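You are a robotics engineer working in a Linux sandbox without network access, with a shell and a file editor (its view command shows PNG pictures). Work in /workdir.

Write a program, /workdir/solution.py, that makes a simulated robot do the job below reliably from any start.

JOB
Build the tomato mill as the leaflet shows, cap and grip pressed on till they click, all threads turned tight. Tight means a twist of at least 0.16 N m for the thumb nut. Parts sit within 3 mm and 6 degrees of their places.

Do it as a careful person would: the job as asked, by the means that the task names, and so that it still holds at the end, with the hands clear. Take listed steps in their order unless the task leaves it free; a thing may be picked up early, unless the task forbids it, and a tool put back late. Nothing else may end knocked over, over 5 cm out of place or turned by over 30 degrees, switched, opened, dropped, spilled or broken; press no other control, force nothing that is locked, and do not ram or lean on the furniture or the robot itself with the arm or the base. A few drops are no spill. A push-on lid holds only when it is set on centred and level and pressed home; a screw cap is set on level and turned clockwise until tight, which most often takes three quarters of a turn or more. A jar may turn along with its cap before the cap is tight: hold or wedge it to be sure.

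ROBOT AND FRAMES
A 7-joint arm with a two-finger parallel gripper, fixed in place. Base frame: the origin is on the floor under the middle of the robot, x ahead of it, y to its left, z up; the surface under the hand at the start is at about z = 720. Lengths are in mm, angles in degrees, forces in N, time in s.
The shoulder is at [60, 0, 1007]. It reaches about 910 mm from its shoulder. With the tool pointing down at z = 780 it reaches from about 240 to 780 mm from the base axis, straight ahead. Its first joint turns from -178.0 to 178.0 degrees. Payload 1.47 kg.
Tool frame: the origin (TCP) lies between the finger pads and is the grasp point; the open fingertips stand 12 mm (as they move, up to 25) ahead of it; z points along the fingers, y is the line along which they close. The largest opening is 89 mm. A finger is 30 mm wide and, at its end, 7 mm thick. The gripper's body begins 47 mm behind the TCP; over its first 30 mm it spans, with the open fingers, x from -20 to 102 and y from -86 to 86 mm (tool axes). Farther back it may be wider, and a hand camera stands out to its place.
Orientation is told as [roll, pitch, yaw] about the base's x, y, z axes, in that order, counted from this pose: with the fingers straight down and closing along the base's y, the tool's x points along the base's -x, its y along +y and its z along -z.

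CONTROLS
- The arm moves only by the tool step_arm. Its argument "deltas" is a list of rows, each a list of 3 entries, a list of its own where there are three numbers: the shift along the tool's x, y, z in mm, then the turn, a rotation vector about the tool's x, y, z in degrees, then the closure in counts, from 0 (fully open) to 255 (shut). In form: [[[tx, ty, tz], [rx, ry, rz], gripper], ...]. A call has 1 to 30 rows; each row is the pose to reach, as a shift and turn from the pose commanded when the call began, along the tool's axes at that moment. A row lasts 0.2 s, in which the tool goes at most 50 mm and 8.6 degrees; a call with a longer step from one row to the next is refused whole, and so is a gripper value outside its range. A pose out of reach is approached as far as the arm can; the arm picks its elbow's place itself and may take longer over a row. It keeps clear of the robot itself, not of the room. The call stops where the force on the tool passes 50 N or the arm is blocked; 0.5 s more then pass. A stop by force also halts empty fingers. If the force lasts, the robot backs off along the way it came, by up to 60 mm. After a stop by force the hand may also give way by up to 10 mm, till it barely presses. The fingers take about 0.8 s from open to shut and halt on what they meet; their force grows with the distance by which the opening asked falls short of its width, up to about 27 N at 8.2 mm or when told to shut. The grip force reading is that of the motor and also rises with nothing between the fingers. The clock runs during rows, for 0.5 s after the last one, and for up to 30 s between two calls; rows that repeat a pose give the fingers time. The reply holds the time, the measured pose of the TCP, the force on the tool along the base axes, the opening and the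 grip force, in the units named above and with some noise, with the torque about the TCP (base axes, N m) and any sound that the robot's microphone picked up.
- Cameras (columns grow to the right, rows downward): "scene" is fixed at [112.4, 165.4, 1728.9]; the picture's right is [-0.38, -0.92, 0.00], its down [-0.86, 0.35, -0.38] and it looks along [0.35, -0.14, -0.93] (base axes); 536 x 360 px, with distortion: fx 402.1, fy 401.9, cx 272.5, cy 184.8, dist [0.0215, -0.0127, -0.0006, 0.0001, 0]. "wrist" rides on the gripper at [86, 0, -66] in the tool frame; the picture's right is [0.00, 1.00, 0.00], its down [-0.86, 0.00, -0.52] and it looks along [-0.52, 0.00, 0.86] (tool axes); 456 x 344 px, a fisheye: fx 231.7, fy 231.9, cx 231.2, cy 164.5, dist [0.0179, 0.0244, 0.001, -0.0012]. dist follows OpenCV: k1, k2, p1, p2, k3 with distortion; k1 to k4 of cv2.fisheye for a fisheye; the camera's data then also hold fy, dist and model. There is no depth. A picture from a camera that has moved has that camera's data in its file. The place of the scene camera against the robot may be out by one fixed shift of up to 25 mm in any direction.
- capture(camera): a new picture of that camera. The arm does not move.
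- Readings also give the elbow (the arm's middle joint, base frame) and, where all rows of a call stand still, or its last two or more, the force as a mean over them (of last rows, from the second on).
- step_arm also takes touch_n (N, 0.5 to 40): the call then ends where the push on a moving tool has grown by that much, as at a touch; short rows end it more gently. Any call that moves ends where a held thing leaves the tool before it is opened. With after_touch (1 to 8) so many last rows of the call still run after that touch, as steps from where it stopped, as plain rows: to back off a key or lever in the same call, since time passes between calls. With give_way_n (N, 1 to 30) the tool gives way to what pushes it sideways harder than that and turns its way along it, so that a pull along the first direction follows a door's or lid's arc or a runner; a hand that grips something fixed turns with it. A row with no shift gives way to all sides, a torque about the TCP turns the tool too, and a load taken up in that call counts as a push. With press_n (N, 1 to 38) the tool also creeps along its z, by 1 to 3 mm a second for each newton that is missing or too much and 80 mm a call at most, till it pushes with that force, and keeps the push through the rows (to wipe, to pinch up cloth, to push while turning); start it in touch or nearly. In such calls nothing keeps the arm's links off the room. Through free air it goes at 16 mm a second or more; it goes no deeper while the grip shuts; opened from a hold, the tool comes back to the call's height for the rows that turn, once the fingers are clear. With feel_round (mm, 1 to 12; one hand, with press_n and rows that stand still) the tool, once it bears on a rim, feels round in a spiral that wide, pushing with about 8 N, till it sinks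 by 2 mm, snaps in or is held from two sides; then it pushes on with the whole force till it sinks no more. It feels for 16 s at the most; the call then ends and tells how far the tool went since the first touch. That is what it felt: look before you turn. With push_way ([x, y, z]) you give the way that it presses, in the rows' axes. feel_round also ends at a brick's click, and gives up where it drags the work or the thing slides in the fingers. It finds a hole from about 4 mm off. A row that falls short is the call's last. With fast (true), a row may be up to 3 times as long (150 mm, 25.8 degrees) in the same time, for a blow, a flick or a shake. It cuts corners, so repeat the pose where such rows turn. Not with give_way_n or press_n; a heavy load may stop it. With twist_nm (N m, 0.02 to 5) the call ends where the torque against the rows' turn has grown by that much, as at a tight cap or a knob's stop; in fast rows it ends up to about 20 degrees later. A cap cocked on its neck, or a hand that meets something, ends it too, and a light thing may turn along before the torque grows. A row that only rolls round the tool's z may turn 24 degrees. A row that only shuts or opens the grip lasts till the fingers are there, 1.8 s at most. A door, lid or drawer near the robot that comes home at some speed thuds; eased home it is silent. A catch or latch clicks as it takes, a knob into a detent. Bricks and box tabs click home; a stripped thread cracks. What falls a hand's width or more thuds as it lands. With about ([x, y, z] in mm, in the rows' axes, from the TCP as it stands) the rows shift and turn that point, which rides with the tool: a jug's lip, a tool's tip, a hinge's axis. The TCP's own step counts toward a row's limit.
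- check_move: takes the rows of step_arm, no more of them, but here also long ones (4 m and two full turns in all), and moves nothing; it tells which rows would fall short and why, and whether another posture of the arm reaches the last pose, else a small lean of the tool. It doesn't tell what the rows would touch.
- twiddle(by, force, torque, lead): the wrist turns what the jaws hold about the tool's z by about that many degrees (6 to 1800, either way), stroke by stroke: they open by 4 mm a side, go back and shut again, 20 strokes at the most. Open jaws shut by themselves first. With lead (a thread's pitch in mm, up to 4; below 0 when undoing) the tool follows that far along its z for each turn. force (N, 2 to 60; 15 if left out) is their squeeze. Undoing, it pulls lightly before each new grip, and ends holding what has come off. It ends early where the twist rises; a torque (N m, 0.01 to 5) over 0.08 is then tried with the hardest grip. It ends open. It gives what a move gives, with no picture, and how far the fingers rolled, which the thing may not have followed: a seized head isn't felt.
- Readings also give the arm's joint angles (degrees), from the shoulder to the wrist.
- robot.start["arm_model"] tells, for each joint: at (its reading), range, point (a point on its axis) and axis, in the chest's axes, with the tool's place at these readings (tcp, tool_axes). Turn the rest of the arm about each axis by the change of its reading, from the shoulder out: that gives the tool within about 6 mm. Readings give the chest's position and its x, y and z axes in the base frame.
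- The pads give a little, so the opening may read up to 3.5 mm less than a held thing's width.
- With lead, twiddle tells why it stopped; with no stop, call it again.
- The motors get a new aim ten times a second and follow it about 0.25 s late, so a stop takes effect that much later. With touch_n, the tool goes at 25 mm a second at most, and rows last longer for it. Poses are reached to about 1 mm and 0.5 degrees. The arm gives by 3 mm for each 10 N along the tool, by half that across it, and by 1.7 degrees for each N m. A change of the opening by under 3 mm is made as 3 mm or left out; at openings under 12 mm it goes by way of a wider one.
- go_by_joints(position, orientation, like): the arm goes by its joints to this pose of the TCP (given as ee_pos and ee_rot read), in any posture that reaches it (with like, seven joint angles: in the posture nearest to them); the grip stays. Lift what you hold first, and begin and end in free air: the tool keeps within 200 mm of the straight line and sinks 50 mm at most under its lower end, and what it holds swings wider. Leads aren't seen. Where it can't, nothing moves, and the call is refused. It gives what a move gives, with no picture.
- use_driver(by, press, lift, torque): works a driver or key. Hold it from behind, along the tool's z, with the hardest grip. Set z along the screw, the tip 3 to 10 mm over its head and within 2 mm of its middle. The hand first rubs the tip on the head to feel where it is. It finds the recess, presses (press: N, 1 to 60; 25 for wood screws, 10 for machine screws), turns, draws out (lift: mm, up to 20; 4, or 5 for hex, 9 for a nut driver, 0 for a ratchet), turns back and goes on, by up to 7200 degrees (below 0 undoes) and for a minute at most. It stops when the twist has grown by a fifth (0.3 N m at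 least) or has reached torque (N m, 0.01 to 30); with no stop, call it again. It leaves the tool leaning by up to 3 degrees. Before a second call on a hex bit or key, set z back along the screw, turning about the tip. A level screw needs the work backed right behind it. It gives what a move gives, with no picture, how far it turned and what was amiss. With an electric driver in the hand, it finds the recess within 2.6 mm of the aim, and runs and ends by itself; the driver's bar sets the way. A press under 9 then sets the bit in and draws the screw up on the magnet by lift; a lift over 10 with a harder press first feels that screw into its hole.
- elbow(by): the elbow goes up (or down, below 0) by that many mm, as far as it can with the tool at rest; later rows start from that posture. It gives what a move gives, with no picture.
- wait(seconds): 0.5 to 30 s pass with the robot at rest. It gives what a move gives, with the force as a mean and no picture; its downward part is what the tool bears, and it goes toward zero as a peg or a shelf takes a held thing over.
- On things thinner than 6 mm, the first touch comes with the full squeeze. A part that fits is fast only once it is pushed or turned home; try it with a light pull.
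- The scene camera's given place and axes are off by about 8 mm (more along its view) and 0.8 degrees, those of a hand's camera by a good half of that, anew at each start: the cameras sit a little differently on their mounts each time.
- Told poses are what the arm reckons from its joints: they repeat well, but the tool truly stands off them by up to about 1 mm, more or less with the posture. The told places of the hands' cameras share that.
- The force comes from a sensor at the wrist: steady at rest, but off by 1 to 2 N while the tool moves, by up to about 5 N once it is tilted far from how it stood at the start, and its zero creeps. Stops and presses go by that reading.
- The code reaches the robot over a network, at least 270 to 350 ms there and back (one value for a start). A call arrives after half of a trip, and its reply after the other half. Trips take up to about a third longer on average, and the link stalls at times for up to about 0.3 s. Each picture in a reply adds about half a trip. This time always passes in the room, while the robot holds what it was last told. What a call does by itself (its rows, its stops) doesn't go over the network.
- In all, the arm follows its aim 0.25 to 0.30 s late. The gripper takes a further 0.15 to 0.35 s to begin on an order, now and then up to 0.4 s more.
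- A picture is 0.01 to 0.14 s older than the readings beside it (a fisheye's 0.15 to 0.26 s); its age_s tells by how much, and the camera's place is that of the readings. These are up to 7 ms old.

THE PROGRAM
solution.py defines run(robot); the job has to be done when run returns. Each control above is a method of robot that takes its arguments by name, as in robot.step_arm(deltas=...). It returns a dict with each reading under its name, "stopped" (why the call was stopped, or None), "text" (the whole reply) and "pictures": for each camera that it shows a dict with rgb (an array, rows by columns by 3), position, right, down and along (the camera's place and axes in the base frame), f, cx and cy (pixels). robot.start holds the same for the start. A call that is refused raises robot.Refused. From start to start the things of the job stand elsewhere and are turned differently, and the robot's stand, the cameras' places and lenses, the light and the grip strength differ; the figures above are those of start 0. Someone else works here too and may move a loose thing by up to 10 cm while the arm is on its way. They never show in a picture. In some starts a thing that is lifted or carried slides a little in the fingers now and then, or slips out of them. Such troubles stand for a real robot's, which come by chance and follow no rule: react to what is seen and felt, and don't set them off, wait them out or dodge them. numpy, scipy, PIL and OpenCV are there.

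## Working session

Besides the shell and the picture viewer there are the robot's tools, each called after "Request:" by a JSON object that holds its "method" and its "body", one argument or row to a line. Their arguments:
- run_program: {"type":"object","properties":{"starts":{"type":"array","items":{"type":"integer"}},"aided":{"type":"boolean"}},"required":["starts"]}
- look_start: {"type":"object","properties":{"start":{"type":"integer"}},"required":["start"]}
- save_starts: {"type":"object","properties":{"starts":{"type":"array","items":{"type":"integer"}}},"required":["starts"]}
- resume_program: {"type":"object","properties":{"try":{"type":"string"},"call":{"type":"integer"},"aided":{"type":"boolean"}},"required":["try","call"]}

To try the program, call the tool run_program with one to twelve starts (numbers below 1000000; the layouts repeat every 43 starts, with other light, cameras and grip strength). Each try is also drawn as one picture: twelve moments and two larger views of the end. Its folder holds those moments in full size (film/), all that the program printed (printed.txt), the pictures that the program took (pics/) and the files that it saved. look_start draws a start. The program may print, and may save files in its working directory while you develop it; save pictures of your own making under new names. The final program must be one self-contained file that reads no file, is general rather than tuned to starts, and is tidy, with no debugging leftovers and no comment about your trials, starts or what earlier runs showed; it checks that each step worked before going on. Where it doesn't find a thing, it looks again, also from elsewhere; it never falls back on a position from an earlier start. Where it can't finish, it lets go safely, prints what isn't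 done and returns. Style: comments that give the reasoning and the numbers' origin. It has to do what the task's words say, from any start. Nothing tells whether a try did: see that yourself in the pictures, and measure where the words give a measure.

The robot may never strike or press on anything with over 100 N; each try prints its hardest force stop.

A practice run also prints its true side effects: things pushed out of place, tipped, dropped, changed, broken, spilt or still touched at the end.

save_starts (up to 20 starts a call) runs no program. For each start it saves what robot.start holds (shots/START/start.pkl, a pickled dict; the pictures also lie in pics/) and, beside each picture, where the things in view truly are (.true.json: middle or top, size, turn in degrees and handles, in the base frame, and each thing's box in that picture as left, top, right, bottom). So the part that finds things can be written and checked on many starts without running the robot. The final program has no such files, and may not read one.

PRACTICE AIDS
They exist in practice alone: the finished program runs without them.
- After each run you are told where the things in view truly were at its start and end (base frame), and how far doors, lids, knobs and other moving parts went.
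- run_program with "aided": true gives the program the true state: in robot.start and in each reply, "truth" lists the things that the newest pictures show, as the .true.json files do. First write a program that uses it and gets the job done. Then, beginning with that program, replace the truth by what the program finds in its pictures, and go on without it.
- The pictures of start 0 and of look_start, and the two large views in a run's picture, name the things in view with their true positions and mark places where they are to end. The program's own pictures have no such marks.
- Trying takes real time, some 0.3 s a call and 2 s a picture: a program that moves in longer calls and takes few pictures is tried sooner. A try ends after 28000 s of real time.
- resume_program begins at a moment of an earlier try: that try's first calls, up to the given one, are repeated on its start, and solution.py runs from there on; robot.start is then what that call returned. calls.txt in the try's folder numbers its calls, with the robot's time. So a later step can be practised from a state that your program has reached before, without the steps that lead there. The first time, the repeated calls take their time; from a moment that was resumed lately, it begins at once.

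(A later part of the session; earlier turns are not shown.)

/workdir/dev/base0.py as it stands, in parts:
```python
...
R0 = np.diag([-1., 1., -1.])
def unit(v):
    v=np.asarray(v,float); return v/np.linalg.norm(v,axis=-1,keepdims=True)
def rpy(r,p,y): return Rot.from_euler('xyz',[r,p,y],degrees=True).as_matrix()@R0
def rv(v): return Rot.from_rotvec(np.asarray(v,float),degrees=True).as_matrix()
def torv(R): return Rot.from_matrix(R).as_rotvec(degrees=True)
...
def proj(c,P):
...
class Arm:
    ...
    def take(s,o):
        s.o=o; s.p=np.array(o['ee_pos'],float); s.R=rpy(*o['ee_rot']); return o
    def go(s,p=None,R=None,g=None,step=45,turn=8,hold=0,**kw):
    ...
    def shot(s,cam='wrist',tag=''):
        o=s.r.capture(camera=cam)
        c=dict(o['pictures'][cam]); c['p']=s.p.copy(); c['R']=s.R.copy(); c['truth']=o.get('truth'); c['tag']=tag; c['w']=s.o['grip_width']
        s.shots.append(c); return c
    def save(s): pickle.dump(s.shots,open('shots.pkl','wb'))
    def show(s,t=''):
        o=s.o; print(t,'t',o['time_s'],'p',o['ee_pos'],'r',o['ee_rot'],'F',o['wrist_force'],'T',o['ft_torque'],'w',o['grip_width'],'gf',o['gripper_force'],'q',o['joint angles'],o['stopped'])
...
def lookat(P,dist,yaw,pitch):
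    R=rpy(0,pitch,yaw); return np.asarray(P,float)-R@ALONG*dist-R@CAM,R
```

```bash
cd /workdir/dev; python3 -c "
from base0 import *
S=pickle.load(open('../runs/006_start0/shots.pkl','rb'))
Z=rv([0,0,-4]); O=np.array([699,-181,722.]); U=Z@np.array([np.cos(1.1),0,np.sin(1.1)]); X=Z@np.array([0,-1,0.])
T={}
for c in S:
    u,v=c['tag']; g=np.linspace(-52,52,520)
    P=O+(u+g[None,:,None])*X+(v-g[:,None,None])*U
    m=proj(c,P).astype(np.float32)
    T[u,v]=cv2.convertScaleAbs(cv2.remap(c['rgb'][...,::-1].copy(),m[...,0],m[...,1],cv2.INTER_CUBIC),alpha=1.3)
L=[T[u,v] for v in (220,135,52) for u in (-165,-82,0,82,165)]
cv2.imwrite('../v/a.png',np.vstack([np.hstack(L[0:3]),np.hstack(L[3:6])]))
cv2.imwrite('../v/b.png',np.vstack([np.hstack(L[6:9]),np.hstack(L[9:12]),np.hstack(L[12:15])]))
"
```

```text
(no output)
```

View /workdir/v/a.png

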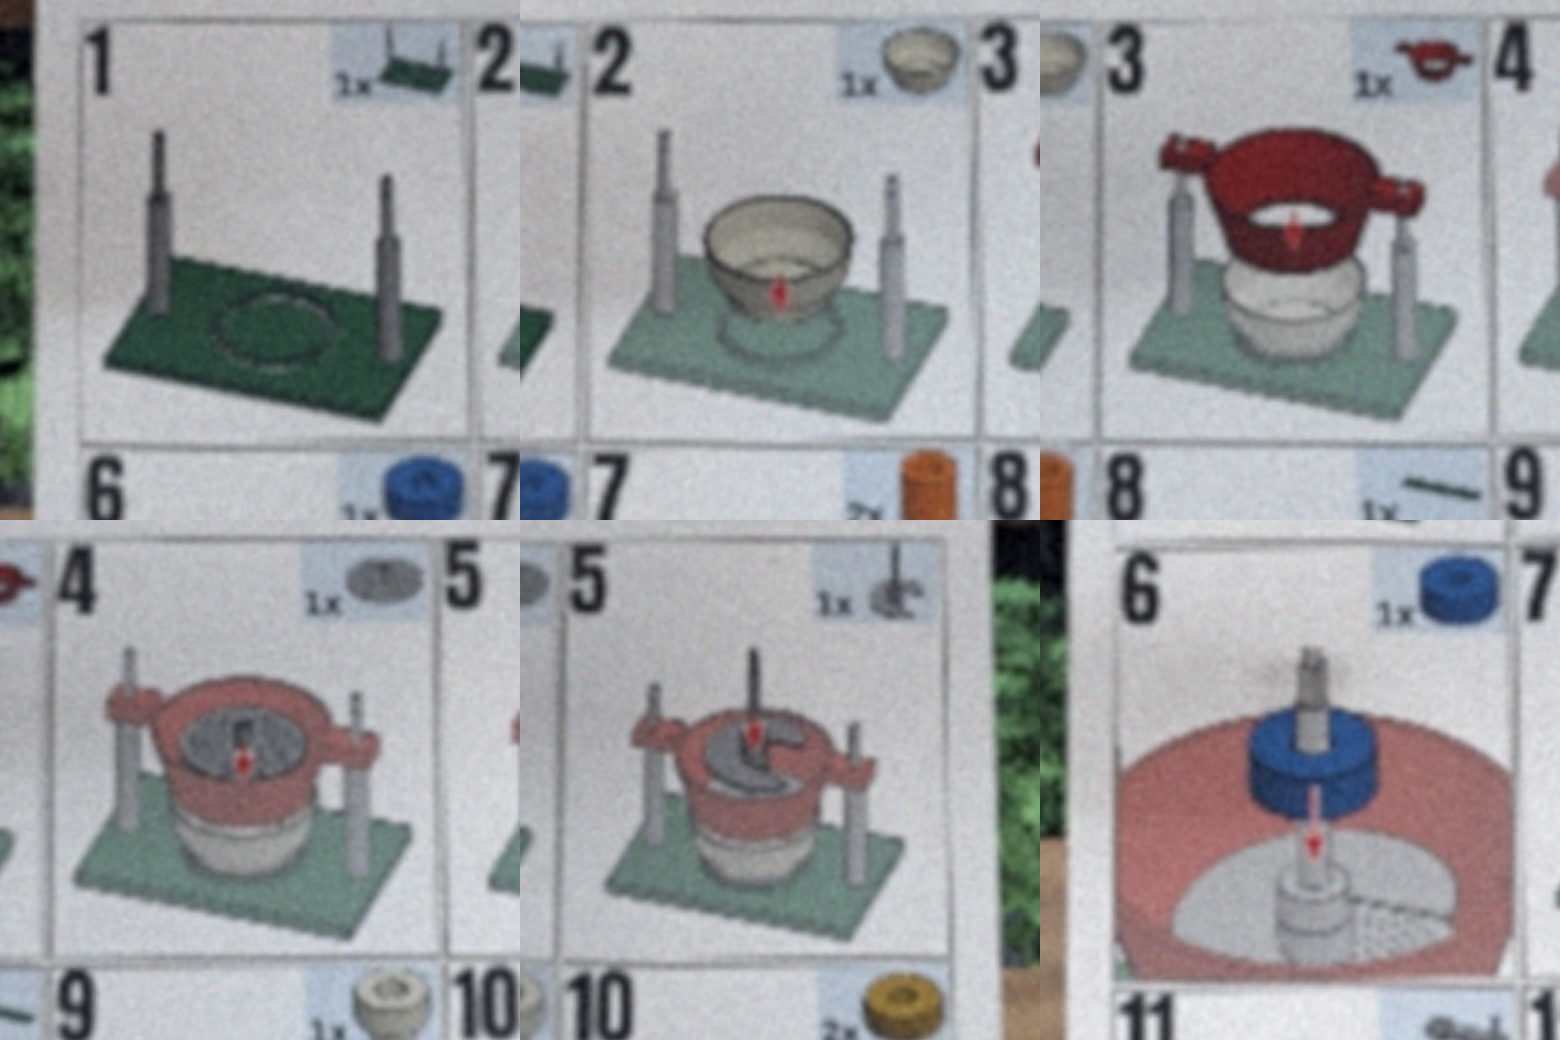

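View /workdir/v/b.png

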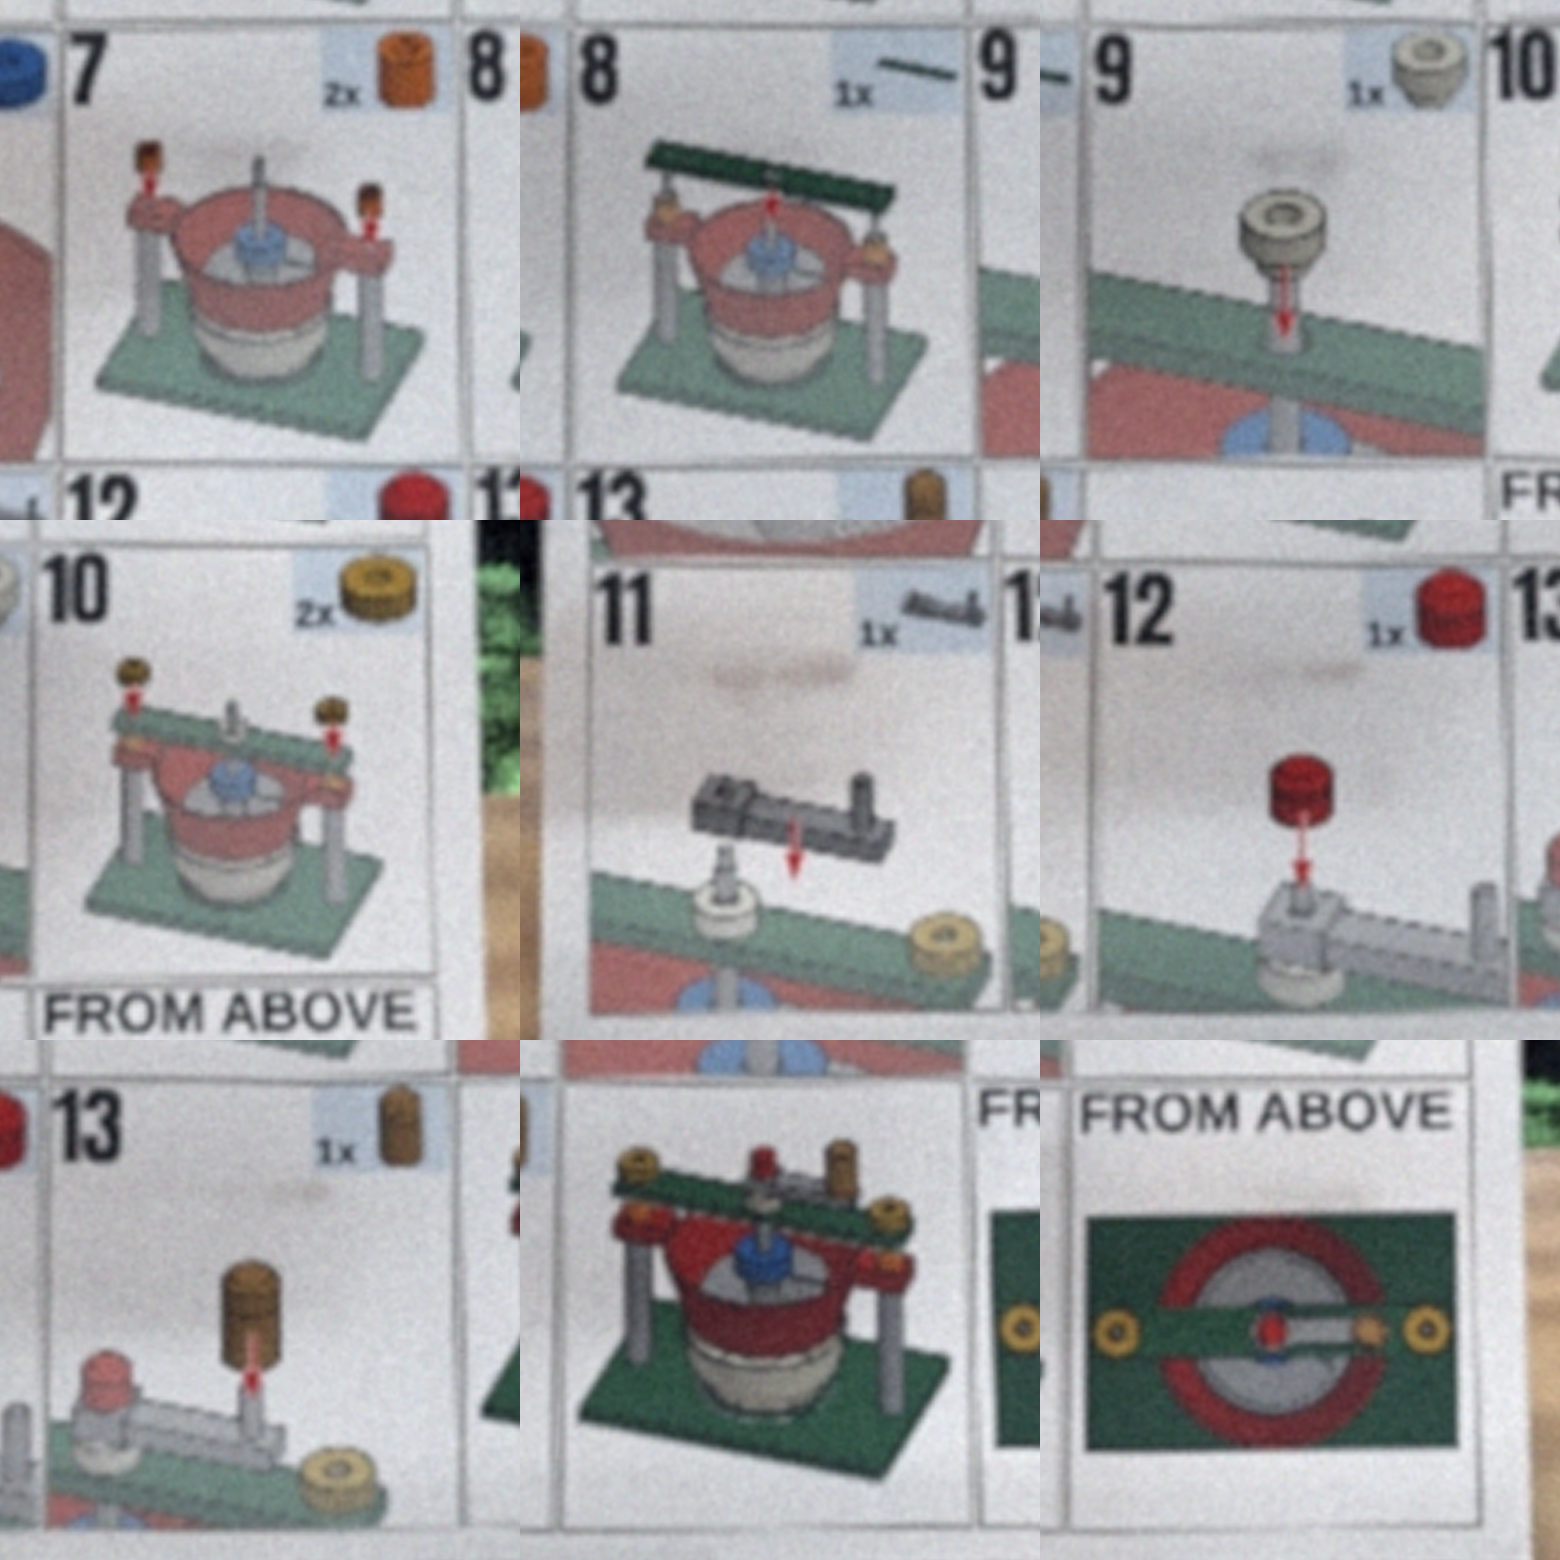

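```bash
cd /workdir/dev
python3 -c "
from base0 import *
for s in range(47):
    d=pickle.load(open(f'../shots/{s}/start.pkl','rb')); c=d['pictures']['scene']; w=d['pictures']['wrist']
    R=rpy(*d['ee_rot']); 
    print(s,c['position'].round(),c['along'].round(2),c['f'],'|',d['ee_pos'],d['ee_rot'][2],'|',(R.T@(w['position']-d['ee_pos'])).round(1),(R.T@w['along']).round(3),w['f'],w['cx'],w['cy'],d['grip_width'],d['joint angles'][6],d['chest position'][2])
" | awk 'NR<=14 || NR>=41'
python3 -c "
from base0 import *
S=pickle.load(open('../runs/006_start0/shots.pkl','rb'))
for w in S[:8]: print((w['R'].T@(w['position']-w['p'])).round(2),(w['R'].T@w['along']).round(4),(w['R'].T@w['right']).round(4),w['age_s'])
"
```

```text
0 [ 112.  165. 1729.] [ 0.35 -0.14 -0.93] 402.1 | [286.5, -343.9, 989.4] 0.1 | [ 87.1  -0.8 -67.9] [-0.517  0.001  0.856] 231.7 231.2 164.5 88.8 123.6 1007.1
1 [ 146.  -22. 1739.] [ 0.29  0.16 -0.94] 399.5 | [447.9, 290.9, 1019.0] -0.1 | [ 86.6   0.7 -67.6] [-0.517 -0.001  0.856] 231.7 231.2 164.5 88.7 -143.0 1006.9
2 [ 254.  217. 1775.] [ 0.28 -0.11 -0.95] 466.3 | [500.3, -186.4, 985.0] -0.1 | [ 85.5   0.7 -65.7] [-0.517  0.     0.856] 231.7 231.2 164.5 88.8 157.0 1007.0
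3 [ 326. -591. 1535.] [ 0.25  0.61 -0.75] 339.4 | [461.2, 269.2, 1026.6] -0.1 | [ 87.1  -0.9 -67.5] [-0.517  0.     0.856] 231.7 231.2 164.5 89.0 -146.0 1007.0
4 [-1.000e+00 -4.990e+02  1.477e+03] [ 0.49  0.5  -0.71] 379.6 | [408.9, -151.2, 1074.5] -0.1 | [ 86.7   0.6 -67.9] [-0.516 -0.001  0.856] 231.7 231.2 164.5 88.8 155.0 1006.9
5 [ 272.   17. 1776.] [ 0.18 -0.02 -0.98] 447.9 | [327.9, 153.8, 1071.5] -0.1 | [ 86.4   0.7 -67.2] [-0.517 -0.     0.856] 231.7 231.2 164.5 88.8 -136.7 1007.1
6 [ 251.   22. 1771.] [ 0.25 -0.03 -0.97] 475.7 | [459.8, -54.3, 996.1] 0.0 | [ 86.7  -0.8 -67.6] [-0.517  0.     0.856] 231.7 231.2 164.5 88.7 134.1 1006.8
7 [ 311. -740. 1398.] [ 0.18  0.72 -0.68] 386.6 | [439.2, -7.6, 1030.7] 0.0 | [ 87.   -0.7 -67.8] [-0.515  0.     0.857] 231.7 231.2 164.5 88.8 -145.9 1007.1
8 [ 349. -297. 1467.] [ 0.02  0.73 -0.69] 397.0 | [76.3, 448.3, 1068.4] 0.1 | [ 86.6   0.5 -67.3] [-0.517 -0.     0.856] 231.7 231.2 164.5 88.8 -92.2 1007.0
9 [ 105.  350. 1782.] [ 0.11  0.11 -0.99] 455.6 | [150.7, 341.4, 1055.8] 0.1 | [ 86.9  -0.7 -67.1] [-0.518  0.     0.855] 231.7 231.2 164.5 88.7 -104.6 1007.1
10 [-319.  494. 1443.] [ 0.78 -0.13 -0.61] 461.6 | [474.5, -33.3, 1036.6] -0.1 | [ 86.7  -0.7 -67.7] [-0.517  0.001  0.856] 231.7 231.2 164.5 88.9 -152.5 1006.9
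11 [   8.  357. 1732.] [ 0.34  0.02 -0.94] 347.2 | [382.4, 140.7, 1076.8] 0.0 | [ 85.7  -0.1 -67.5] [-0.518 -0.001  0.856] 231.7 231.2 164.5 88.9 -138.6 1007.2
12 [-316.  776. 1326.] [ 0.71 -0.41 -0.57] 446.7 | [370.9, 338.3, 986.9] 0.0 | [ 86.6   0.8 -67.5] [-0.517  0.001  0.856] 231.7 231.2 164.5 88.7 -132.6 1007.0
13 [ 107.  306. 1781.] [ 0.33  0.08 -0.94] 422.6 | [463.0, -12.1, 985.8] 0.1 | [ 87.1  -0.  -67.4] [-0.517  0.     0.856] 231.7 231.2 164.5 88.7 133.8 1006.9
40 [ 416.   43. 1768.] [ 0.05  0.3  -0.95] 368.1 | [414.1, 207.3, 1072.5] 0.0 | [ 87.4  -0.1 -67.4] [-0.518 -0.001  0.855] 231.7 231.2 164.5 88.8 -143.2 1007.0
41 [ 233.  119. 1749.] [ 0.11  0.27 -0.96] 441.3 | [257.1, 294.8, 1029.6] 0.0 | [ 87.   -0.1 -67.1] [-0.518 -0.001  0.856] 231.7 231.2 164.5 88.7 -124.2 1006.9
42 [  84. -327. 2095.] [ 0.26  0.21 -0.94] 425.4 | [379.2, 39.7, 1061.0] 0.0 | [ 86.8  -0.8 -67.9] [-0.516  0.     0.856] 231.7 231.2 164.5 88.7 -142.2 1007.0
43 [ 105.  -79. 1742.] [ 0.28  0.08 -0.96] 421.1 | [416.2, 202.5, 1061.1] -0.1 | [ 86.7  -0.6 -67.4] [-0.518  0.001  0.855] 231.7 231.2 164.5 88.8 -143.4 1007.1
44 [ -59.  656. 1436.] [ 0.53 -0.52 -0.67] 478.9 | [456.5, 75.9, 1008.2] 0.0 | [ 87.1  -0.8 -67.6] [-0.517 -0.001  0.856] 231.7 231.2 164.5 88.8 -136.7 1006.8
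45 [ 208.  339. 1738.] [ 0.3  -0.24 -0.92] 397.1 | [366.0, -333.2, 970.4] -0.1 | [ 86.   -0.4 -67. ] [-0.518 -0.     0.855] 231.7 231.2 164.5 88.8 132.7 1007.1
46 [ 162. -201. 2095.] [ 0.31  0.18 -0.93] 487.1 | [449.6, 110.9, 1046.7] -0.1 | [ 87.1  -0.7 -67.8] [-0.518  0.     0.855] 231.7 231.2 164.5 88.9 -135.0 1007.0
[ 86.28  -1.29 -68.57] [-5.179e-01  4.000e-04  8.555e-01] [ 8.e-04  1.e+00 -1.e-04] 0.186
[ 86.29  -0.81 -68.03] [-0.5169  0.0017  0.8562] [ 0.0012  1.     -0.0012] 0.189
[ 86.09  -0.71 -67.82] [-0.5175  0.0019  0.8558] [ 0.0015  1.     -0.0012] 0.187
[ 86.19   0.28 -67.99] [-0.5172  0.0015  0.8559] [ 1.2000e-03  1.0001e+00 -1.0000e-03] 0.189
[ 86.26  -0.63 -67.95] [-5.179e-01  5.000e-04  8.554e-01] [1.6000e-03 1.0001e+00 2.0000e-04] 0.188
[ 86.23  -0.94 -68.13] [-0.5162  0.0012  0.8565] [ 1.1000e-03  1.0001e+00 -8.0000e-04] 0.216
[ 86.17  -0.29 -67.8 ] [-5.175e-01 -2.000e-04  8.557e-01] [-2.e-04  1.e+00  2.e-04] 0.201
[ 86.43  -0.57 -67.9 ] [-0.5175  0.0014  0.8556] [-0.      1.     -0.0016] 0.206
```

```bash
cd /workdir/dev; cat > e1.py <<'EOF'
def run(robot):
    a=Arm(robot)
    c=robot.start['pictures']['scene']
    z=unit(c['down']); al=unit(c['along']); rt=unit(np.cross(z,al))
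    P=np.array(c['position'])+al*400+z*70
    R1=np.column_stack([al,np.cross(z,al),z])
    a.go([440,-200,1100],rpy(0,0,0))
    print(robot.check_move(deltas=[[[0,0,0],[0,0,-90],0]])['text'])
    for R in (R1@rv([0,0,180]),R1@rv([0,0,90])):
        o=a.take(robot.go_by_joints(position=list(P),orientation=list(Rot.from_matrix(R@R0).as_euler('xyz',degrees=True))))
        print(o['text'])
        for g in (0,130,255):
            a.go(g=g,hold=5); a.show(); a.shot('scene'); a.shot()
    for g in (250,230,200,170,140,110,80,50,20,0,50,110,170,200,230):
        a.go(g=g); print(g,a.o['grip_width'],a.o['gripper_force'],a.o['time_s'])
    o=robot.capture(camera='wrist'); print(o.keys(),o['text'])
    a.save()
EOF
cat base0.py e1.py > ../solution.py
```

```text
(no output)
```

Request:
{"method": "run_program", "body": {
  "starts": [7]
}}

```text
start 7: the program ran to its end; ended at 57 s after 38 calls; force stops 0; side effects: none; picture: runs/007_start7/film.png
truly, at the start (base frame, mm): mill stand middle [459.0, 6.0, 808.0], turned -165.0 degrees; catch bowl middle [632.0, 222.0, 753.0], turned 92.0 degrees; red hopper middle [388.0, 289.0, 762.0], turned -92.0 degrees; sieve disc middle [566.0, 362.0, 741.0], turned -92.0 degrees; mill paddle middle [473.0, -380.0, 792.0], turned 177.0 degrees; press weight middle [363.0, -389.0, 738.0], turned 82.0 degrees; orange sleeve middle [582.0, -235.0, 740.0], turned 14.0 degrees; orange sleeve middle [496.0, -286.0, 740.0], turned 175.0 degrees; bridge bar middle [296.0, -289.0, 735.0], turned -93.0 degrees; flanged bush middle [541.0, -210.0, 740.0], turned -138.0 degrees; mill crank middle [372.0, -277.0, 747.0], turned -93.0 degrees; thumb nut middle [452.0, -194.0, 737.0], turned 16.0 degrees;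 thumb nut middle [450.0, -293.0, 737.0], turned -132.0 degrees; red cap middle [456.0, -239.0, 738.0], turned -57.0 degrees; wooden grip middle [356.0, -164.0, 741.0], turned 166.0 degrees; mill parts board middle [431.0, -297.0, 733.0], turned -93.0 degrees
truly, at the end (base frame, mm): mill stand middle [459.0, 6.0, 808.0], turned -165.0 degrees; catch bowl middle [632.0, 222.0, 753.0], turned 92.0 degrees; red hopper middle [388.0, 289.0, 762.0], turned -92.0 degrees; mill paddle middle [473.0, -380.0, 792.0], turned 177.0 degrees; press weight middle [363.0, -389.0, 738.0], turned 82.0 degrees; orange sleeve middle [582.0, -235.0, 740.0], turned 14.0 degrees; orange sleeve middle [496.0, -286.0, 740.0], turned 175.0 degrees; bridge bar middle [296.0, -289.0, 735.0], turned -93.0 degrees; flanged bush middle [541.0, -210.0, 740.0], turned -138.0 degrees; mill crank middle [372.0, -277.0, 747.0], turned -93.0 degrees; thumb nut middle [450.0, -293.0, 737.0], turned -132.0 degrees; wooden grip middle [356.0, -164.0, 741.0], turned 166.0 degrees; mill parts board middle [431.0, -297.0, 733.0], turned -93.0 degrees
would fall short: row 1 (row 1: joint 7 at its end (1 is at the shoulder); short by 0.0 mm and 62.0 degrees; another posture of the arm reaches the last pose)
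time_s: 7.4
ee_pos: [370.0, -500.1, 1076.1]
ee_rot: [0.0, 42.7, 76.2]
wrist_force: [0.0, 1.9, 0.9]
ft_torque: [-0.1, -0.03, 0.06]
grip_width: 88.8
gripper_force: 0.1
joint angles: [29.1, 37.0, -93.5, 110.0, 9.1, 40.9, 44.1]
elbow: [236.9, 39.1, 1242.9]
chest position: [0.1, 0.0, 1007.1]
chest axes: [[1.0, 0.0, 0.0], [0.0, 1.0, -0.0001], [0.0, 0.0001, 1.0]]
 t 9.6 p [370.0, -500.1, 1075.6] r [0.1, 42.7, 76.2] F [0.0, 1.9, 0.9] T [-0.1, -0.02, 0.05] w 88.8 gf 0.0 q [29.2, 37.0, -93.5, 110.1, 9.1, 40.8, 44.1] None
 t 13.6 p [370.0, -500.0, 1075.6] r [0.1, 42.7, 76.2] F [0.1, 1.8, 1.0] T [-0.08, -0.02, 0.05] w 43.1 gf 0.0 q [29.2, 37.0, -93.5, 110.1, 9.1, 40.8, 44.1] None
 t 17.4 p [370.0, -500.0, 1075.6] r [0.1, 42.7, 76.2] F [0.1, 2.0, 1.1] T [-0.08, -0.01, 0.04] w 0.0 gf 22.9 q [29.2, 37.0, -93.5, 110.1, 9.1, 40.8, 44.1] None
time_s: 20.8
ee_pos: [370.4, -500.4, 1075.8]
ee_rot: [42.4, -0.1, 166.1]
wrist_force: [-0.2, 1.7, 1.5]
ft_torque: [-0.07, -0.04, 0.09]
grip_width: 0.0
gripper_force: 22.3
joint angles: [25.8, 14.6, -80.7, 108.7, -26.5, 44.5, -22.1]
elbow: [156.0, -11.2, 1288.1]
chest position: [-0.0, -0.1, 1007.1]
chest axes: [[1.0, 0.0, 0.0], [0.0, 1.0, 0.0], [0.0, 0.0, 1.0]]
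 t 24.0 p [369.9, -500.0, 1075.8] r [42.6, 0.0, 166.2] F [0.1, 1.9, 1.1] T [-0.1, -0.03, 0.06] w 88.8 gf 0.1 q [26.5, 14.3, -81.3, 109.1, -27.1, 44.3, -21.7] None
 t 27.7 p [369.9, -500.0, 1075.8] r [42.6, 0.0, 166.2] F [0.1, 1.8, 1.2] T [-0.08, -0.02, 0.05] w 43.1 gf 0.1 q [26.5, 14.3, -81.3, 109.1, -27.0, 44.3, -21.7] None
 t 31.4 p [369.9, -500.0, 1075.8] r [42.6, 0.0, 166.2] F [0.1, 1.5, 1.1] T [-0.06, -0.01, 0.04] w 0.0 gf 22.6 q [26.5, 14.3, -81.3, 109.1, -27.0, 44.3, -21.7] None
250 2.0 0.1 34.3
230 8.1 0.1 35.8
200 18.8 0.0 37.3
170 30.0 0.0 38.8
140 40.0 0.0 40.3
110 50.7 0.0 41.8
80 60.8 0.1 43.4
50 72.0 0.0 44.9
20 82.0 0.1 46.4
0 88.8 0.0 47.9
50 72.0 0.0 49.4
110 50.7 0.0 51.1
170 30.0 0.0 52.8
200 18.8 0.1 54.4
230 8.1 0.1 55.9
dict_keys(['stopped', 'text', 'taken', 'pictures']) taken
```

```bash
cd /workdir/dev; python3 -c "
from base0 import *
S=pickle.load(open('../runs/007_start7/shots.pkl','rb'))
L=[]
for i,c in enumerate(S[0::2]):
    R=c['R']; ax=R[:,1] if i<3 else R[:,0]
    gx=np.arange(-130,130,.5); gz=np.arange(-260,50,.5)
    P=c['p']+gx[None,:,None]*ax+gz[:,None,None]*R[:,2]
    m=proj(c,P).astype(np.float32)
    im=cv2.remap(c['rgb'][...,::-1].copy(),m[...,0],m[...,1],cv2.INTER_CUBIC)
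    for k in range(-120,130,20): cv2.line(im,((k+130)*2,0),((k+130)*2,620),(0,0,255) if k==0 else (0,200,200),1) if k%40==0 else 0
    for k in range(-240,50,40): cv2.line(im,(0,(k+260)*2),(520,(k+260)*2),(0,0,255) if k==0 else (0,200,200),1)
    L.append(im)
cv2.imwrite('../v/a.png',np.vstack([np.hstack(L[:3]),np.hstack(L[3:])]))
cv2.imwrite('../v/b.png',np.hstack([c['rgb'][...,::-1] for c in S[1:6:2]]))
"
```

```text
(no output)
```

View /workdir/v/a.png

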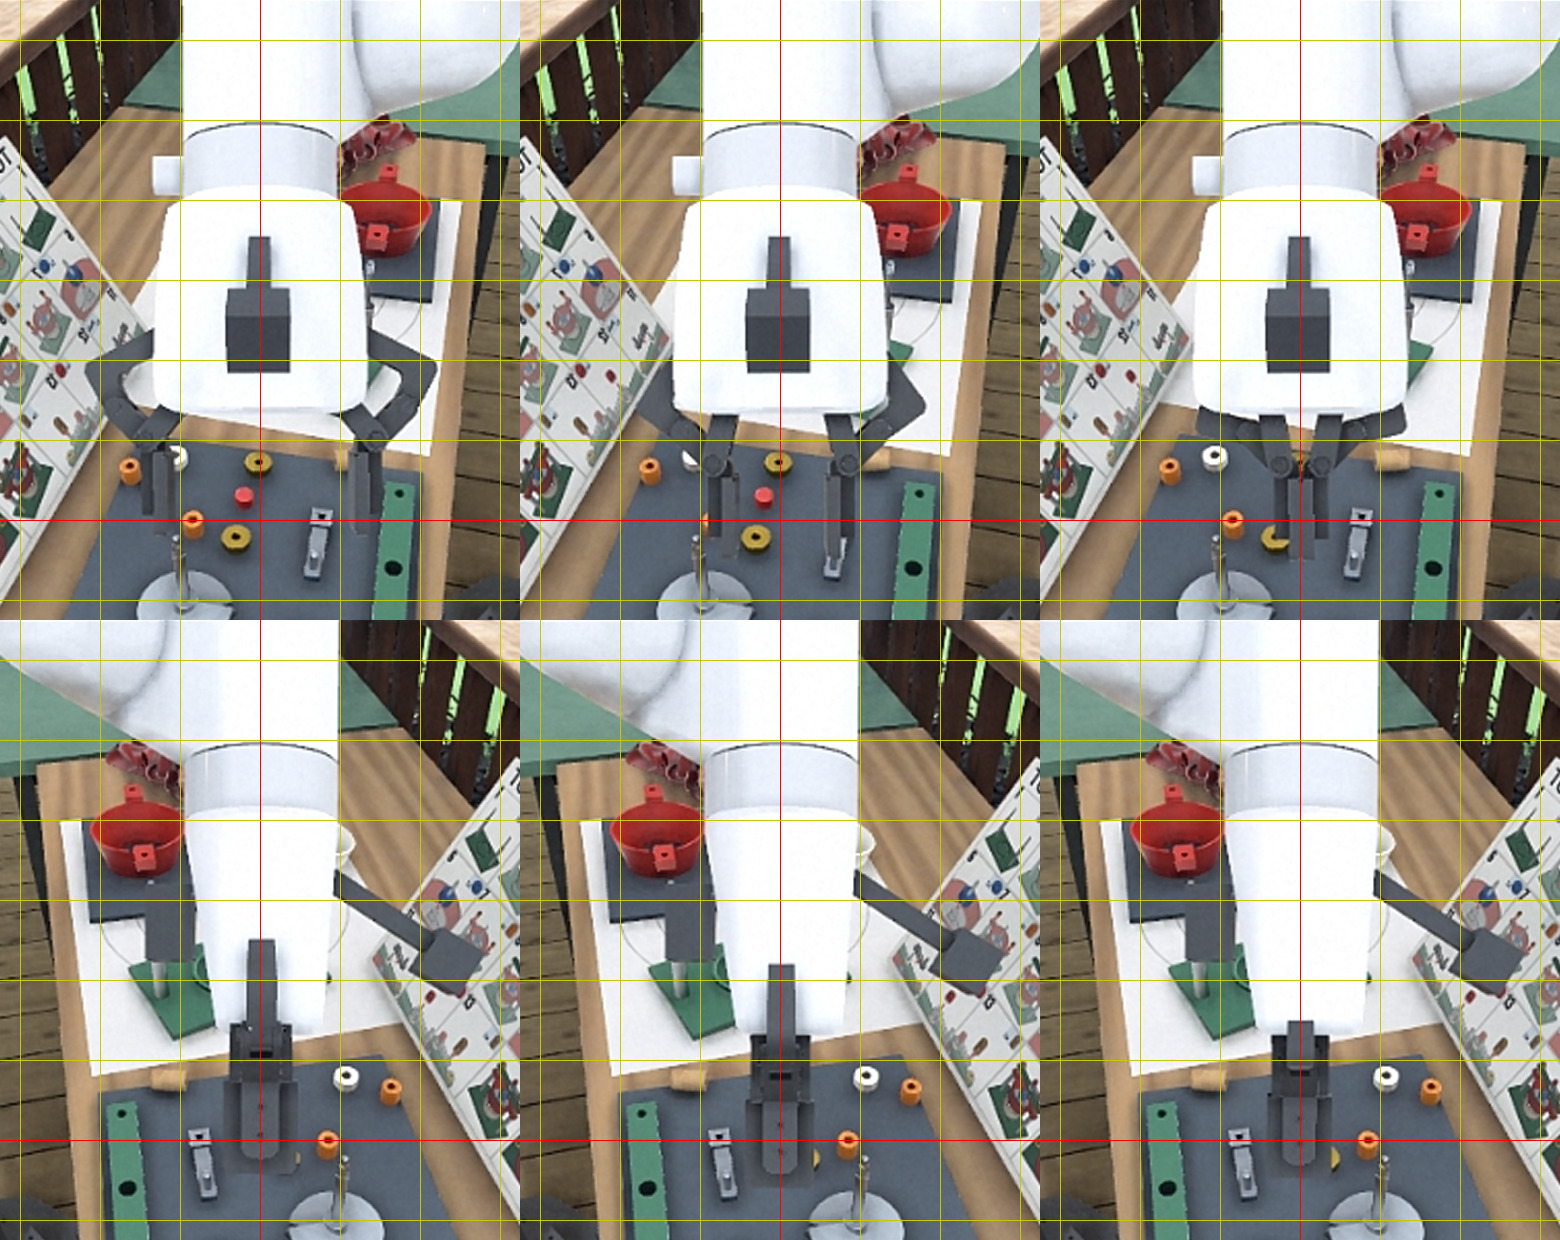

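View /workdir/v/b.png

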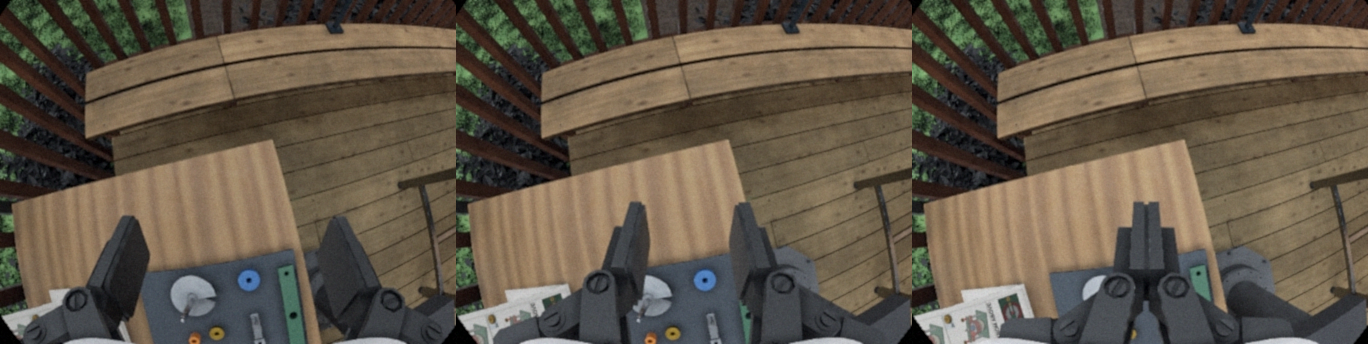

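```bash
cd /workdir/dev; cat >> base0.py <<'EOF'
def Rz(a): return rv([0,0,a])
def polar(p,R):
    az=np.degrees(np.arctan2(p[1],p[0]-60)); M=Rz(-az)@R@R0
    z=M[:,2]; ax=np.cross([0,0,1],z); n=np.linalg.norm(ax); sw=ax/max(n,1e-9)*np.degrees(np.arctan2(n,z[2]))
    T=rv(-sw)@M
    return np.array([np.hypot(p[0]-60,p[1]),az,p[2],sw[0],sw[1],np.degrees(np.arctan2(T[1,0],T[0,0]))%360])
def unpolar(q):
    return np.array([60,0,q[2]])+Rz(q[1])[:,0]*q[0], Rz(q[1])@rv([q[3],q[4],0])@Rz(q[5])@R0
def sweep(a,qs):
    q0=polar(a.p,a.R); q0[5]+=360*np.round((180-a.o['joint angles'][6]-q0[5])/360); P=[]
    for q in qs:
        d=q-q0; n=int(np.ceil(max(np.linalg.norm([d[0],np.radians(d[1])*max(q[0],q0[0]),d[2]])/44,np.linalg.norm([d[3],d[4],abs(d[1]+d[5])+.5*abs(d[1])])/7.5,1)))
        P+=[unpolar(q0+d*(i+1)/n) for i in range(n)]; q0=q
    for k in range(0,len(P),28):
        rows=[[list(map(float,a.R.T@(p-a.p))),list(map(float,torv(a.R.T@R))),int(a.g)] for p,R in P[k:k+28]]
        o=a.take(a.r.step_arm(deltas=rows+rows[-1:]))
        if o['stopped']: print('stopped',o['stopped']); return False
    return True
def handpts():
    B=[(-15,15,-58,58,-40,12),(-20,20,-86,86,-80,-35),(-40,40,-55,55,-260,-47),(68,108,-15,15,-100,-60),(30,80,-8,8,-130,-80),(-110,110,-110,110,-330,-200)]
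    return np.vstack([np.stack(np.meshgrid(*[np.linspace(b[2*i],b[2*i+1],int((b[2*i+1]-b[2*i])/14)+2) for i in range(3)]),-1).reshape(-1,3) for b in B])
HP=handpts()
def clear(p,R,things):
    X=p+HP@R.T; d=X[:,2].min()-730
    for t in things:
        if 'board' in t['name']: continue
        q=np.abs((X-t['centre'])@Rz(t['yaw']))-np.array(t['size'])/2*(1 if not t['tilt'] else 1.4)
        d=min(d,(np.linalg.norm(np.maximum(q,0),axis=1)+np.minimum(q.max(1),0)).min())
    return d
def reach(p,R):
    z=R[:,2]; W=p-247*z-[60,0,1007]; f=W-[0,0,250]; u=unit(f-z*(f@z)+1e-6); h=unit([W[0],W[1],0]); u=unit(h-z*(h@z))
    return np.linalg.norm(W-76*u)
def travel(a,p,R,things):
    q=polar(p,R); q0=polar(a.p,a.R); q0[5]+=360*np.round((180-a.o['joint angles'][6]-q0[5])/360)
    for h in (0,860,900,950,1000,1050):
        u,v=q0.copy(),q.copy()
        for w in (u,v):
            w[2]=max(w[2],h)
            while reach(*unpolar(w))>635 and h: w[0]-=10
        qs=[u,v,q] if h else [q]
        if all(clear(*unpolar(s+(e-s)*t),things)>6 for s,e in zip([q0]+qs,qs) for t in np.linspace(0,1,14)[1:]): break
    return sweep(a,qs)
EOF
cat > e1.py <<'EOF'
def run(robot):
    a=Arm(robot); th=list(robot.start['truth'])
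    th.append(dict(name='leaflet',centre=[800,-170,853],size=[480,200,265],yaw=-90,tilt=0))
    log=open('log.txt','w')
    V={'mill stand':[(0,230,-10),(0,230,10),(0,250,25),(0,250,-25),(0,330,31)],'catch bowl':[(0,160,31),(0,160,-25),(0,160,0)],'red hopper':[(0,200,31),(0,190,-25),(0,190,0),(0,190,-25)],
       'sieve disc':[(0,140,31),(0,130,-28),(0,130,0)],'mill paddle':[(-30,170,-30),(-30,170,-30),(-30,170,-30),(30,200,31),(-30,180,0)],'press weight':[(0,135,31),(0,135,-25)],'orange sleeve':[(0,135,31),(0,135,-25)],
       'bridge bar':[(0,170,31),(0,150,-25),(0,150,0)],'flanged bush':[(0,135,31),(0,135,-30)],'mill crank':[(0,135,31),(0,135,-30),(0,135,-30)],'thumb nut':[(0,135,31),(0,135,-30)],'red cap':[(0,135,31),(0,135,-30)],'wooden grip':[(0,135,-25),(0,135,-25),(0,135,-25)]}
    rng=np.random.default_rng(0)
    for t in sorted(th,key=lambda t:-t['centre'][1]):
        used=[]
        for dz,dist,pitch in V.get(t['name'],[]):
            best=None
            for extra in (0,15,30,60):
                for yaw in range(0,360,15):
                    p,R=lookat(np.array(t['centre'])+[0,0,dz],dist+extra,yaw,pitch); q=polar(p,R)
                    if not(20<q[5]<340) or not 270<reach(p,R)<630 or q[0]<230 or clear(p,R,th)<8: continue
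                    s=min([abs((yaw-y+180)%360-180) for y in used]+[100])-extra*1.5-abs(q[5]-polar(a.p,a.R)[5])*.05
                    if best is None or s>best[0]: best=(s,p,R,yaw)
            if best is None: print('none',t['name'],pitch); continue
            _,p,R,yaw=best; used.append(yaw)
            travel(a,p,R,th); c=a.shot(tag=(t['name'],t['centre'])); c['q']=a.o['joint angles']
            print(t['name'],yaw,pitch,(a.p-p).round(1),torv(R.T@a.R).round(1),c['q'],a.o['time_s'],file=log)
    a.save(); log.close()
EOF
cat base0.py e1.py > ../solution.py
```

```text
(no output)
```

Request:
{"method": "run_program", "body": {
  "starts": [42],
  "aided": true
}}

```text
start 42: the program ran to its end; ended at 253 s after 87 calls; force stops 0; side effects: none; picture: runs/008_start42/film.png
truly, at the start (base frame, mm): mill stand middle [485.0, 0.0, 808.0], turned -90.0 degrees; catch bowl middle [580.0, 205.0, 755.0], turned 176.0 degrees; red hopper middle [433.0, 295.0, 762.0], turned -90.0 degrees; sieve disc middle [609.0, 375.0, 741.0], turned -90.0 degrees; mill paddle middle [460.0, -370.0, 792.0], turned -90.0 degrees; press weight middle [470.0, -241.0, 738.0], turned 140.0 degrees; orange sleeve middle [376.0, -348.0, 740.0], turned -53.0 degrees; orange sleeve middle [389.0, -127.0, 729.0], turned -178.0 degrees; bridge bar middle [299.0, -157.0, 735.0], turned 81.0 degrees; flanged bush middle [535.0, -360.0, 740.0], turned -79.0 degrees; mill crank middle [395.0, -274.0, 747.0], turned -90.0 degrees; thumb nut middle [604.0, -161.0, 737.0], turned -90.0 degrees; thumb nut middle [580.0, -400.0, 737.0], turned -180.0 degrees; red cap middle [524.0, -160.0, 738.0], turned -166.0 degrees; wooden grip middle [371.0, -197.0, 741.0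], turned -173.0 degrees; hopper board middle [508.0, 295.0, 725.0], turned -90.0 degrees
truly, at the end (base frame, mm): mill stand middle [485.0, 0.0, 808.0], turned -90.0 degrees; catch bowl middle [580.0, 205.0, 755.0], turned 176.0 degrees; red hopper middle [433.0, 295.0, 762.0], turned -90.0 degrees; sieve disc middle [609.0, 375.0, 741.0], turned -90.0 degrees; mill paddle middle [460.0, -370.0, 792.0], turned -90.0 degrees; press weight middle [470.0, -241.0, 738.0], turned 140.0 degrees; orange sleeve middle [376.0, -348.0, 740.0], turned -53.0 degrees; orange sleeve middle [389.0, -127.0, 729.0], turned -178.0 degrees; bridge bar middle [299.0, -157.0, 735.0], turned 81.0 degrees; flanged bush middle [535.0, -360.0, 740.0], turned -79.0 degrees; mill crank middle [395.0, -274.0, 747.0], turned -90.0 degrees; thumb nut middle [604.0, -161.0, 737.0], turned -90.0 degrees; thumb nut middle [580.0, -400.0, 737.0], turned -180.0 degrees; red cap middle [524.0, -160.0, 738.0], turned -166.0 degrees; wooden grip middle [434.0, -223.0, 741.0], turned -66.0 degrees; mill parts board middle [455.0, -290.0, 733.0], turned -90.0 degrees
none bridge bar 0
none flanged bush 31
none thumb nut 31
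none thumb nut -30
```

```bash
cd /workdir/runs/008_start42; cat log.txt | cut -c1-150
```

```text
sieve disc 300 31 [-0.6 -0.1 -0.4] [ 0.2  0.3 -0. ] [174.3, -66.0, -133.0, 68.4, -12.7, 61.9, -93.1] 4.3
sieve disc 135 -28 [ 2.1 -3.6 70.3] [  1.1   0.2 -14.3] [175.1, -83.4, -89.6, 52.1, -57.1, 91.6, 79.8] 11.0
sieve disc 210 0 [-0.5 -0.7  0. ] [-0.1 -0.3 -0. ] [172.6, -80.0, -98.5, 74.9, -78.0, 84.8, 36.2] 14.9
red hopper 180 31 [-0.1  0.1 -0.6] [0.  0.1 0.1] [140.3, -60.1, -80.8, 142.8, -95.3, 80.1, 109.2] 19.1
red hopper 75 -25 [0.6 0.2 0.2] [-0.2 -0.   0.1] [114.0, -53.5, -91.5, 144.3, -64.9, 35.3, 174.9] 24.3
red hopper 285 0 [-0.   0.3 -0. ] [-0.1  0.3  0.1] [146.7, -66.8, -87.0, 118.1, -68.0, 81.5, -21.1] 33.8
red hopper 0 -25 [-0.1  0.5 -0.4] [ 0.2 -0.  -0.2] [141.3, -62.7, -82.6, 141.6, -91.8, 79.7, -72.9] 38.1
catch bowl 180 31 [-0.3 -0.5 -0.1] [0.1 0.1 0.1] [127.8, -77.5, -91.4, 133.4, -113.3, 76.7, 86.8] 47.2
catch bowl 285 -25 [0.3 0.2 0.1] [ 0.1 -0.3  0. ] [162.6, -70.5, -98.6, 91.8, -84.4, 102.4, -34.1] 53.0
catch bowl 45 0 [-0.3  0.6  0.1] [ 0.3  0.1 -0. ] [165.7, -34.5, -138.2, 103.8, -28.7, 52.7, 175.4] 63.4
mill stand 30 -10 [ 0.5 -0.7 -0.7] [-0.3  0.3 -0.1] [137.7, 24.3, -146.5, 144.9, 25.5, 51.2, 124.1] 68.3
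mill stand 135 10 [0.9 0.2 0.3] [0.2 0.2 0.1] [143.3, 13.1, -142.6, 134.4, 1.0, 48.7, 44.9] 73.5
mill stand 240 25 [-0.2  0.1  0.4] [-0.   0.1 -0.2] [134.7, 17.4, -150.8, 136.8, 39.2, 58.9, -97.9] 78.6
mill stand 315 -25 [-0.6  0.1  0. ] [ 0.1  0.1 -0. ] [159.2, 34.1, -137.0, 154.1, 0.2, 40.9, -116.0] 83.2
mill stand 195 31 [ 0.3 -0.3  0.7] [-0.2  0.2  0. ] [155.8, 41.0, -164.3, 149.6, 32.6, 45.2, -42.8] 88.9
orange sleeve 270 31 [-0.9  0.6 -0. ] [0.2 0.1 0.1] [110.0, -15.6, -148.9, 133.3, 19.3, 55.2, -142.6] 94.3
orange sleeve 75 -25 [ 0.  -0.2  0. ] [ 0.2 -0.2 -0.3] [101.7, -8.5, -135.2, 146.1, 28.8, 39.6, 47.1] 104.3
bridge bar 255 31 [ 0.3 -0.1 -0.3] [0.3 0.  0.2] [92.4, -1.9, -147.6, 146.3, 26.7, 56.4, -149.7] 113.8
bridge bar 150 -25 [-0.7  0.3  0.1] [0.  0.1 0.1] [110.8, -7.7, -143.3, 140.0, -6.2, 58.9, 2.7] 118.9
red cap 225 31 [-0.  -0.3 -0.3] [-0.   0.2 -0.3] [112.1, -24.3, -143.7, 132.0, 38.2, 27.4, -114.2] 124.5
red cap 90 -30 [0.  0.3 0.6] [0.  0.2 0.1] [122.2, -34.0, -149.2, 108.8, 10.9, 56.9, 53.6] 131.6
thumb nut 240 31 [ 0.2  0.7 -0. ] [0.1 0.  0.1] [98.6, -57.2, -121.1, 107.6, -23.5, 41.4, -78.6] 137.8
thumb nut 60 -30 [-0.2 -0.3 -0.9] [ 0.2  0.1 -0.1] [129.2, -35.4, -152.6, 108.3, 22.5, 40.4, 74.5] 144.8
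wooden grip 45 -25 [ 0.1 -0.6  1. ] [-0.5 -0.1 -0. ] [98.0, -1.2, -143.6, 148.2, 40.8, 39.1, 55.3] 149.1
wooden grip 150 -25 [ 0.1  0.7 -0.1] [0.1 0.1 0.2] [110.9, -23.2, -140.7, 121.3, -15.1, 66.8, 10.5] 155.2
wooden grip 90 -25 [-0.4 -0.8  0.4] [-0.  -0.  -0.1] [101.6, -14.4, -145.2, 132.2, 12.1, 54.0, 38.1] 160.0
press weight 180 31 [ 0.1  0.1 -0.4] [-0.1  0.1  0.1] [107.6, -1.1, -140.5, 147.1, 71.7, 16.4, -100.2] 165.6
press weight 0 -25 [ 0.5  0.3 -0. ] [ 0.4 -0.  -0.1] [94.2, -0.4, -127.8, 149.2, 55.4, 15.8, 94.3] 172.6
mill crank 195 31 [-0.3  0.7 -0.9] [ 0.1 -0.1  0.3] [95.7, -10.0, -147.1, 145.9, 61.8, 26.3, -123.7] 181.8
mill crank 270 -30 [-0.1 -0.3  0.9] [ 0.  -0.  -0.3] [46.9, 24.2, -75.7, 150.2, -19.6, 10.8, -96.0] 187.4
mill crank 15 -30 [0.4 0.6 0.1] [-0.1 -0.  -0.3] [60.5, -12.3, -109.8, 147.2, 45.7, 22.0, 71.9] 198.4
orange sleeve 165 31 [-0.2 -0.3  0.2] [-0.   0.1  0.3] [70.4, -22.1, -119.6, 143.9, 80.5, 0.5, -120.3] 205.6
orange sleeve 15 -25 [0.6 0.8 0.1] [0.  0.1 0. ] [74.8, -21.7, -129.9, 136.6, 19.1, 22.9, 89.4] 212.8
flanged bush 270 -30 [0.4 0.1 0. ] [-0.   0.3 -0. ] [107.2, -37.5, -124.1, 113.8, -75.7, 59.1, -64.2] 224.6
mill paddle 270 -30 [-0.3  0.3  0.2] [-0.1 -0.   0.1] [87.2, -17.7, -110.9, 131.4, -65.3, 48.5, -68.0] 227.0
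mill paddle 75 -30 [-0.1  0.2 -0.3] [-0.1  0.   0. ] [100.9, -54.6, -143.9, 62.9, -5.1, 87.8, 54.7] 236.6
mill paddle 0 -30 [0.4 0.6 0.1] [ 0.1 -0.1  0. ] [81.0, -6.0, -137.1, 136.9, 46.1, 29.4, 84.1] 241.6
mill paddle 165 31 [ 0.  -1.3  0.3] [ 0.1 -0.  -0.2] [86.1, 1.9, -133.7, 135.3, 43.8, 25.6, -69.2] 248.4
mill paddle 210 0 [-0.9  0.1 -0.3] [ 0.1 -0.2  0.1] [104.0, -26.5, -139.4, 104.6, -20.5, 56.6, -56.7] 252.1
```

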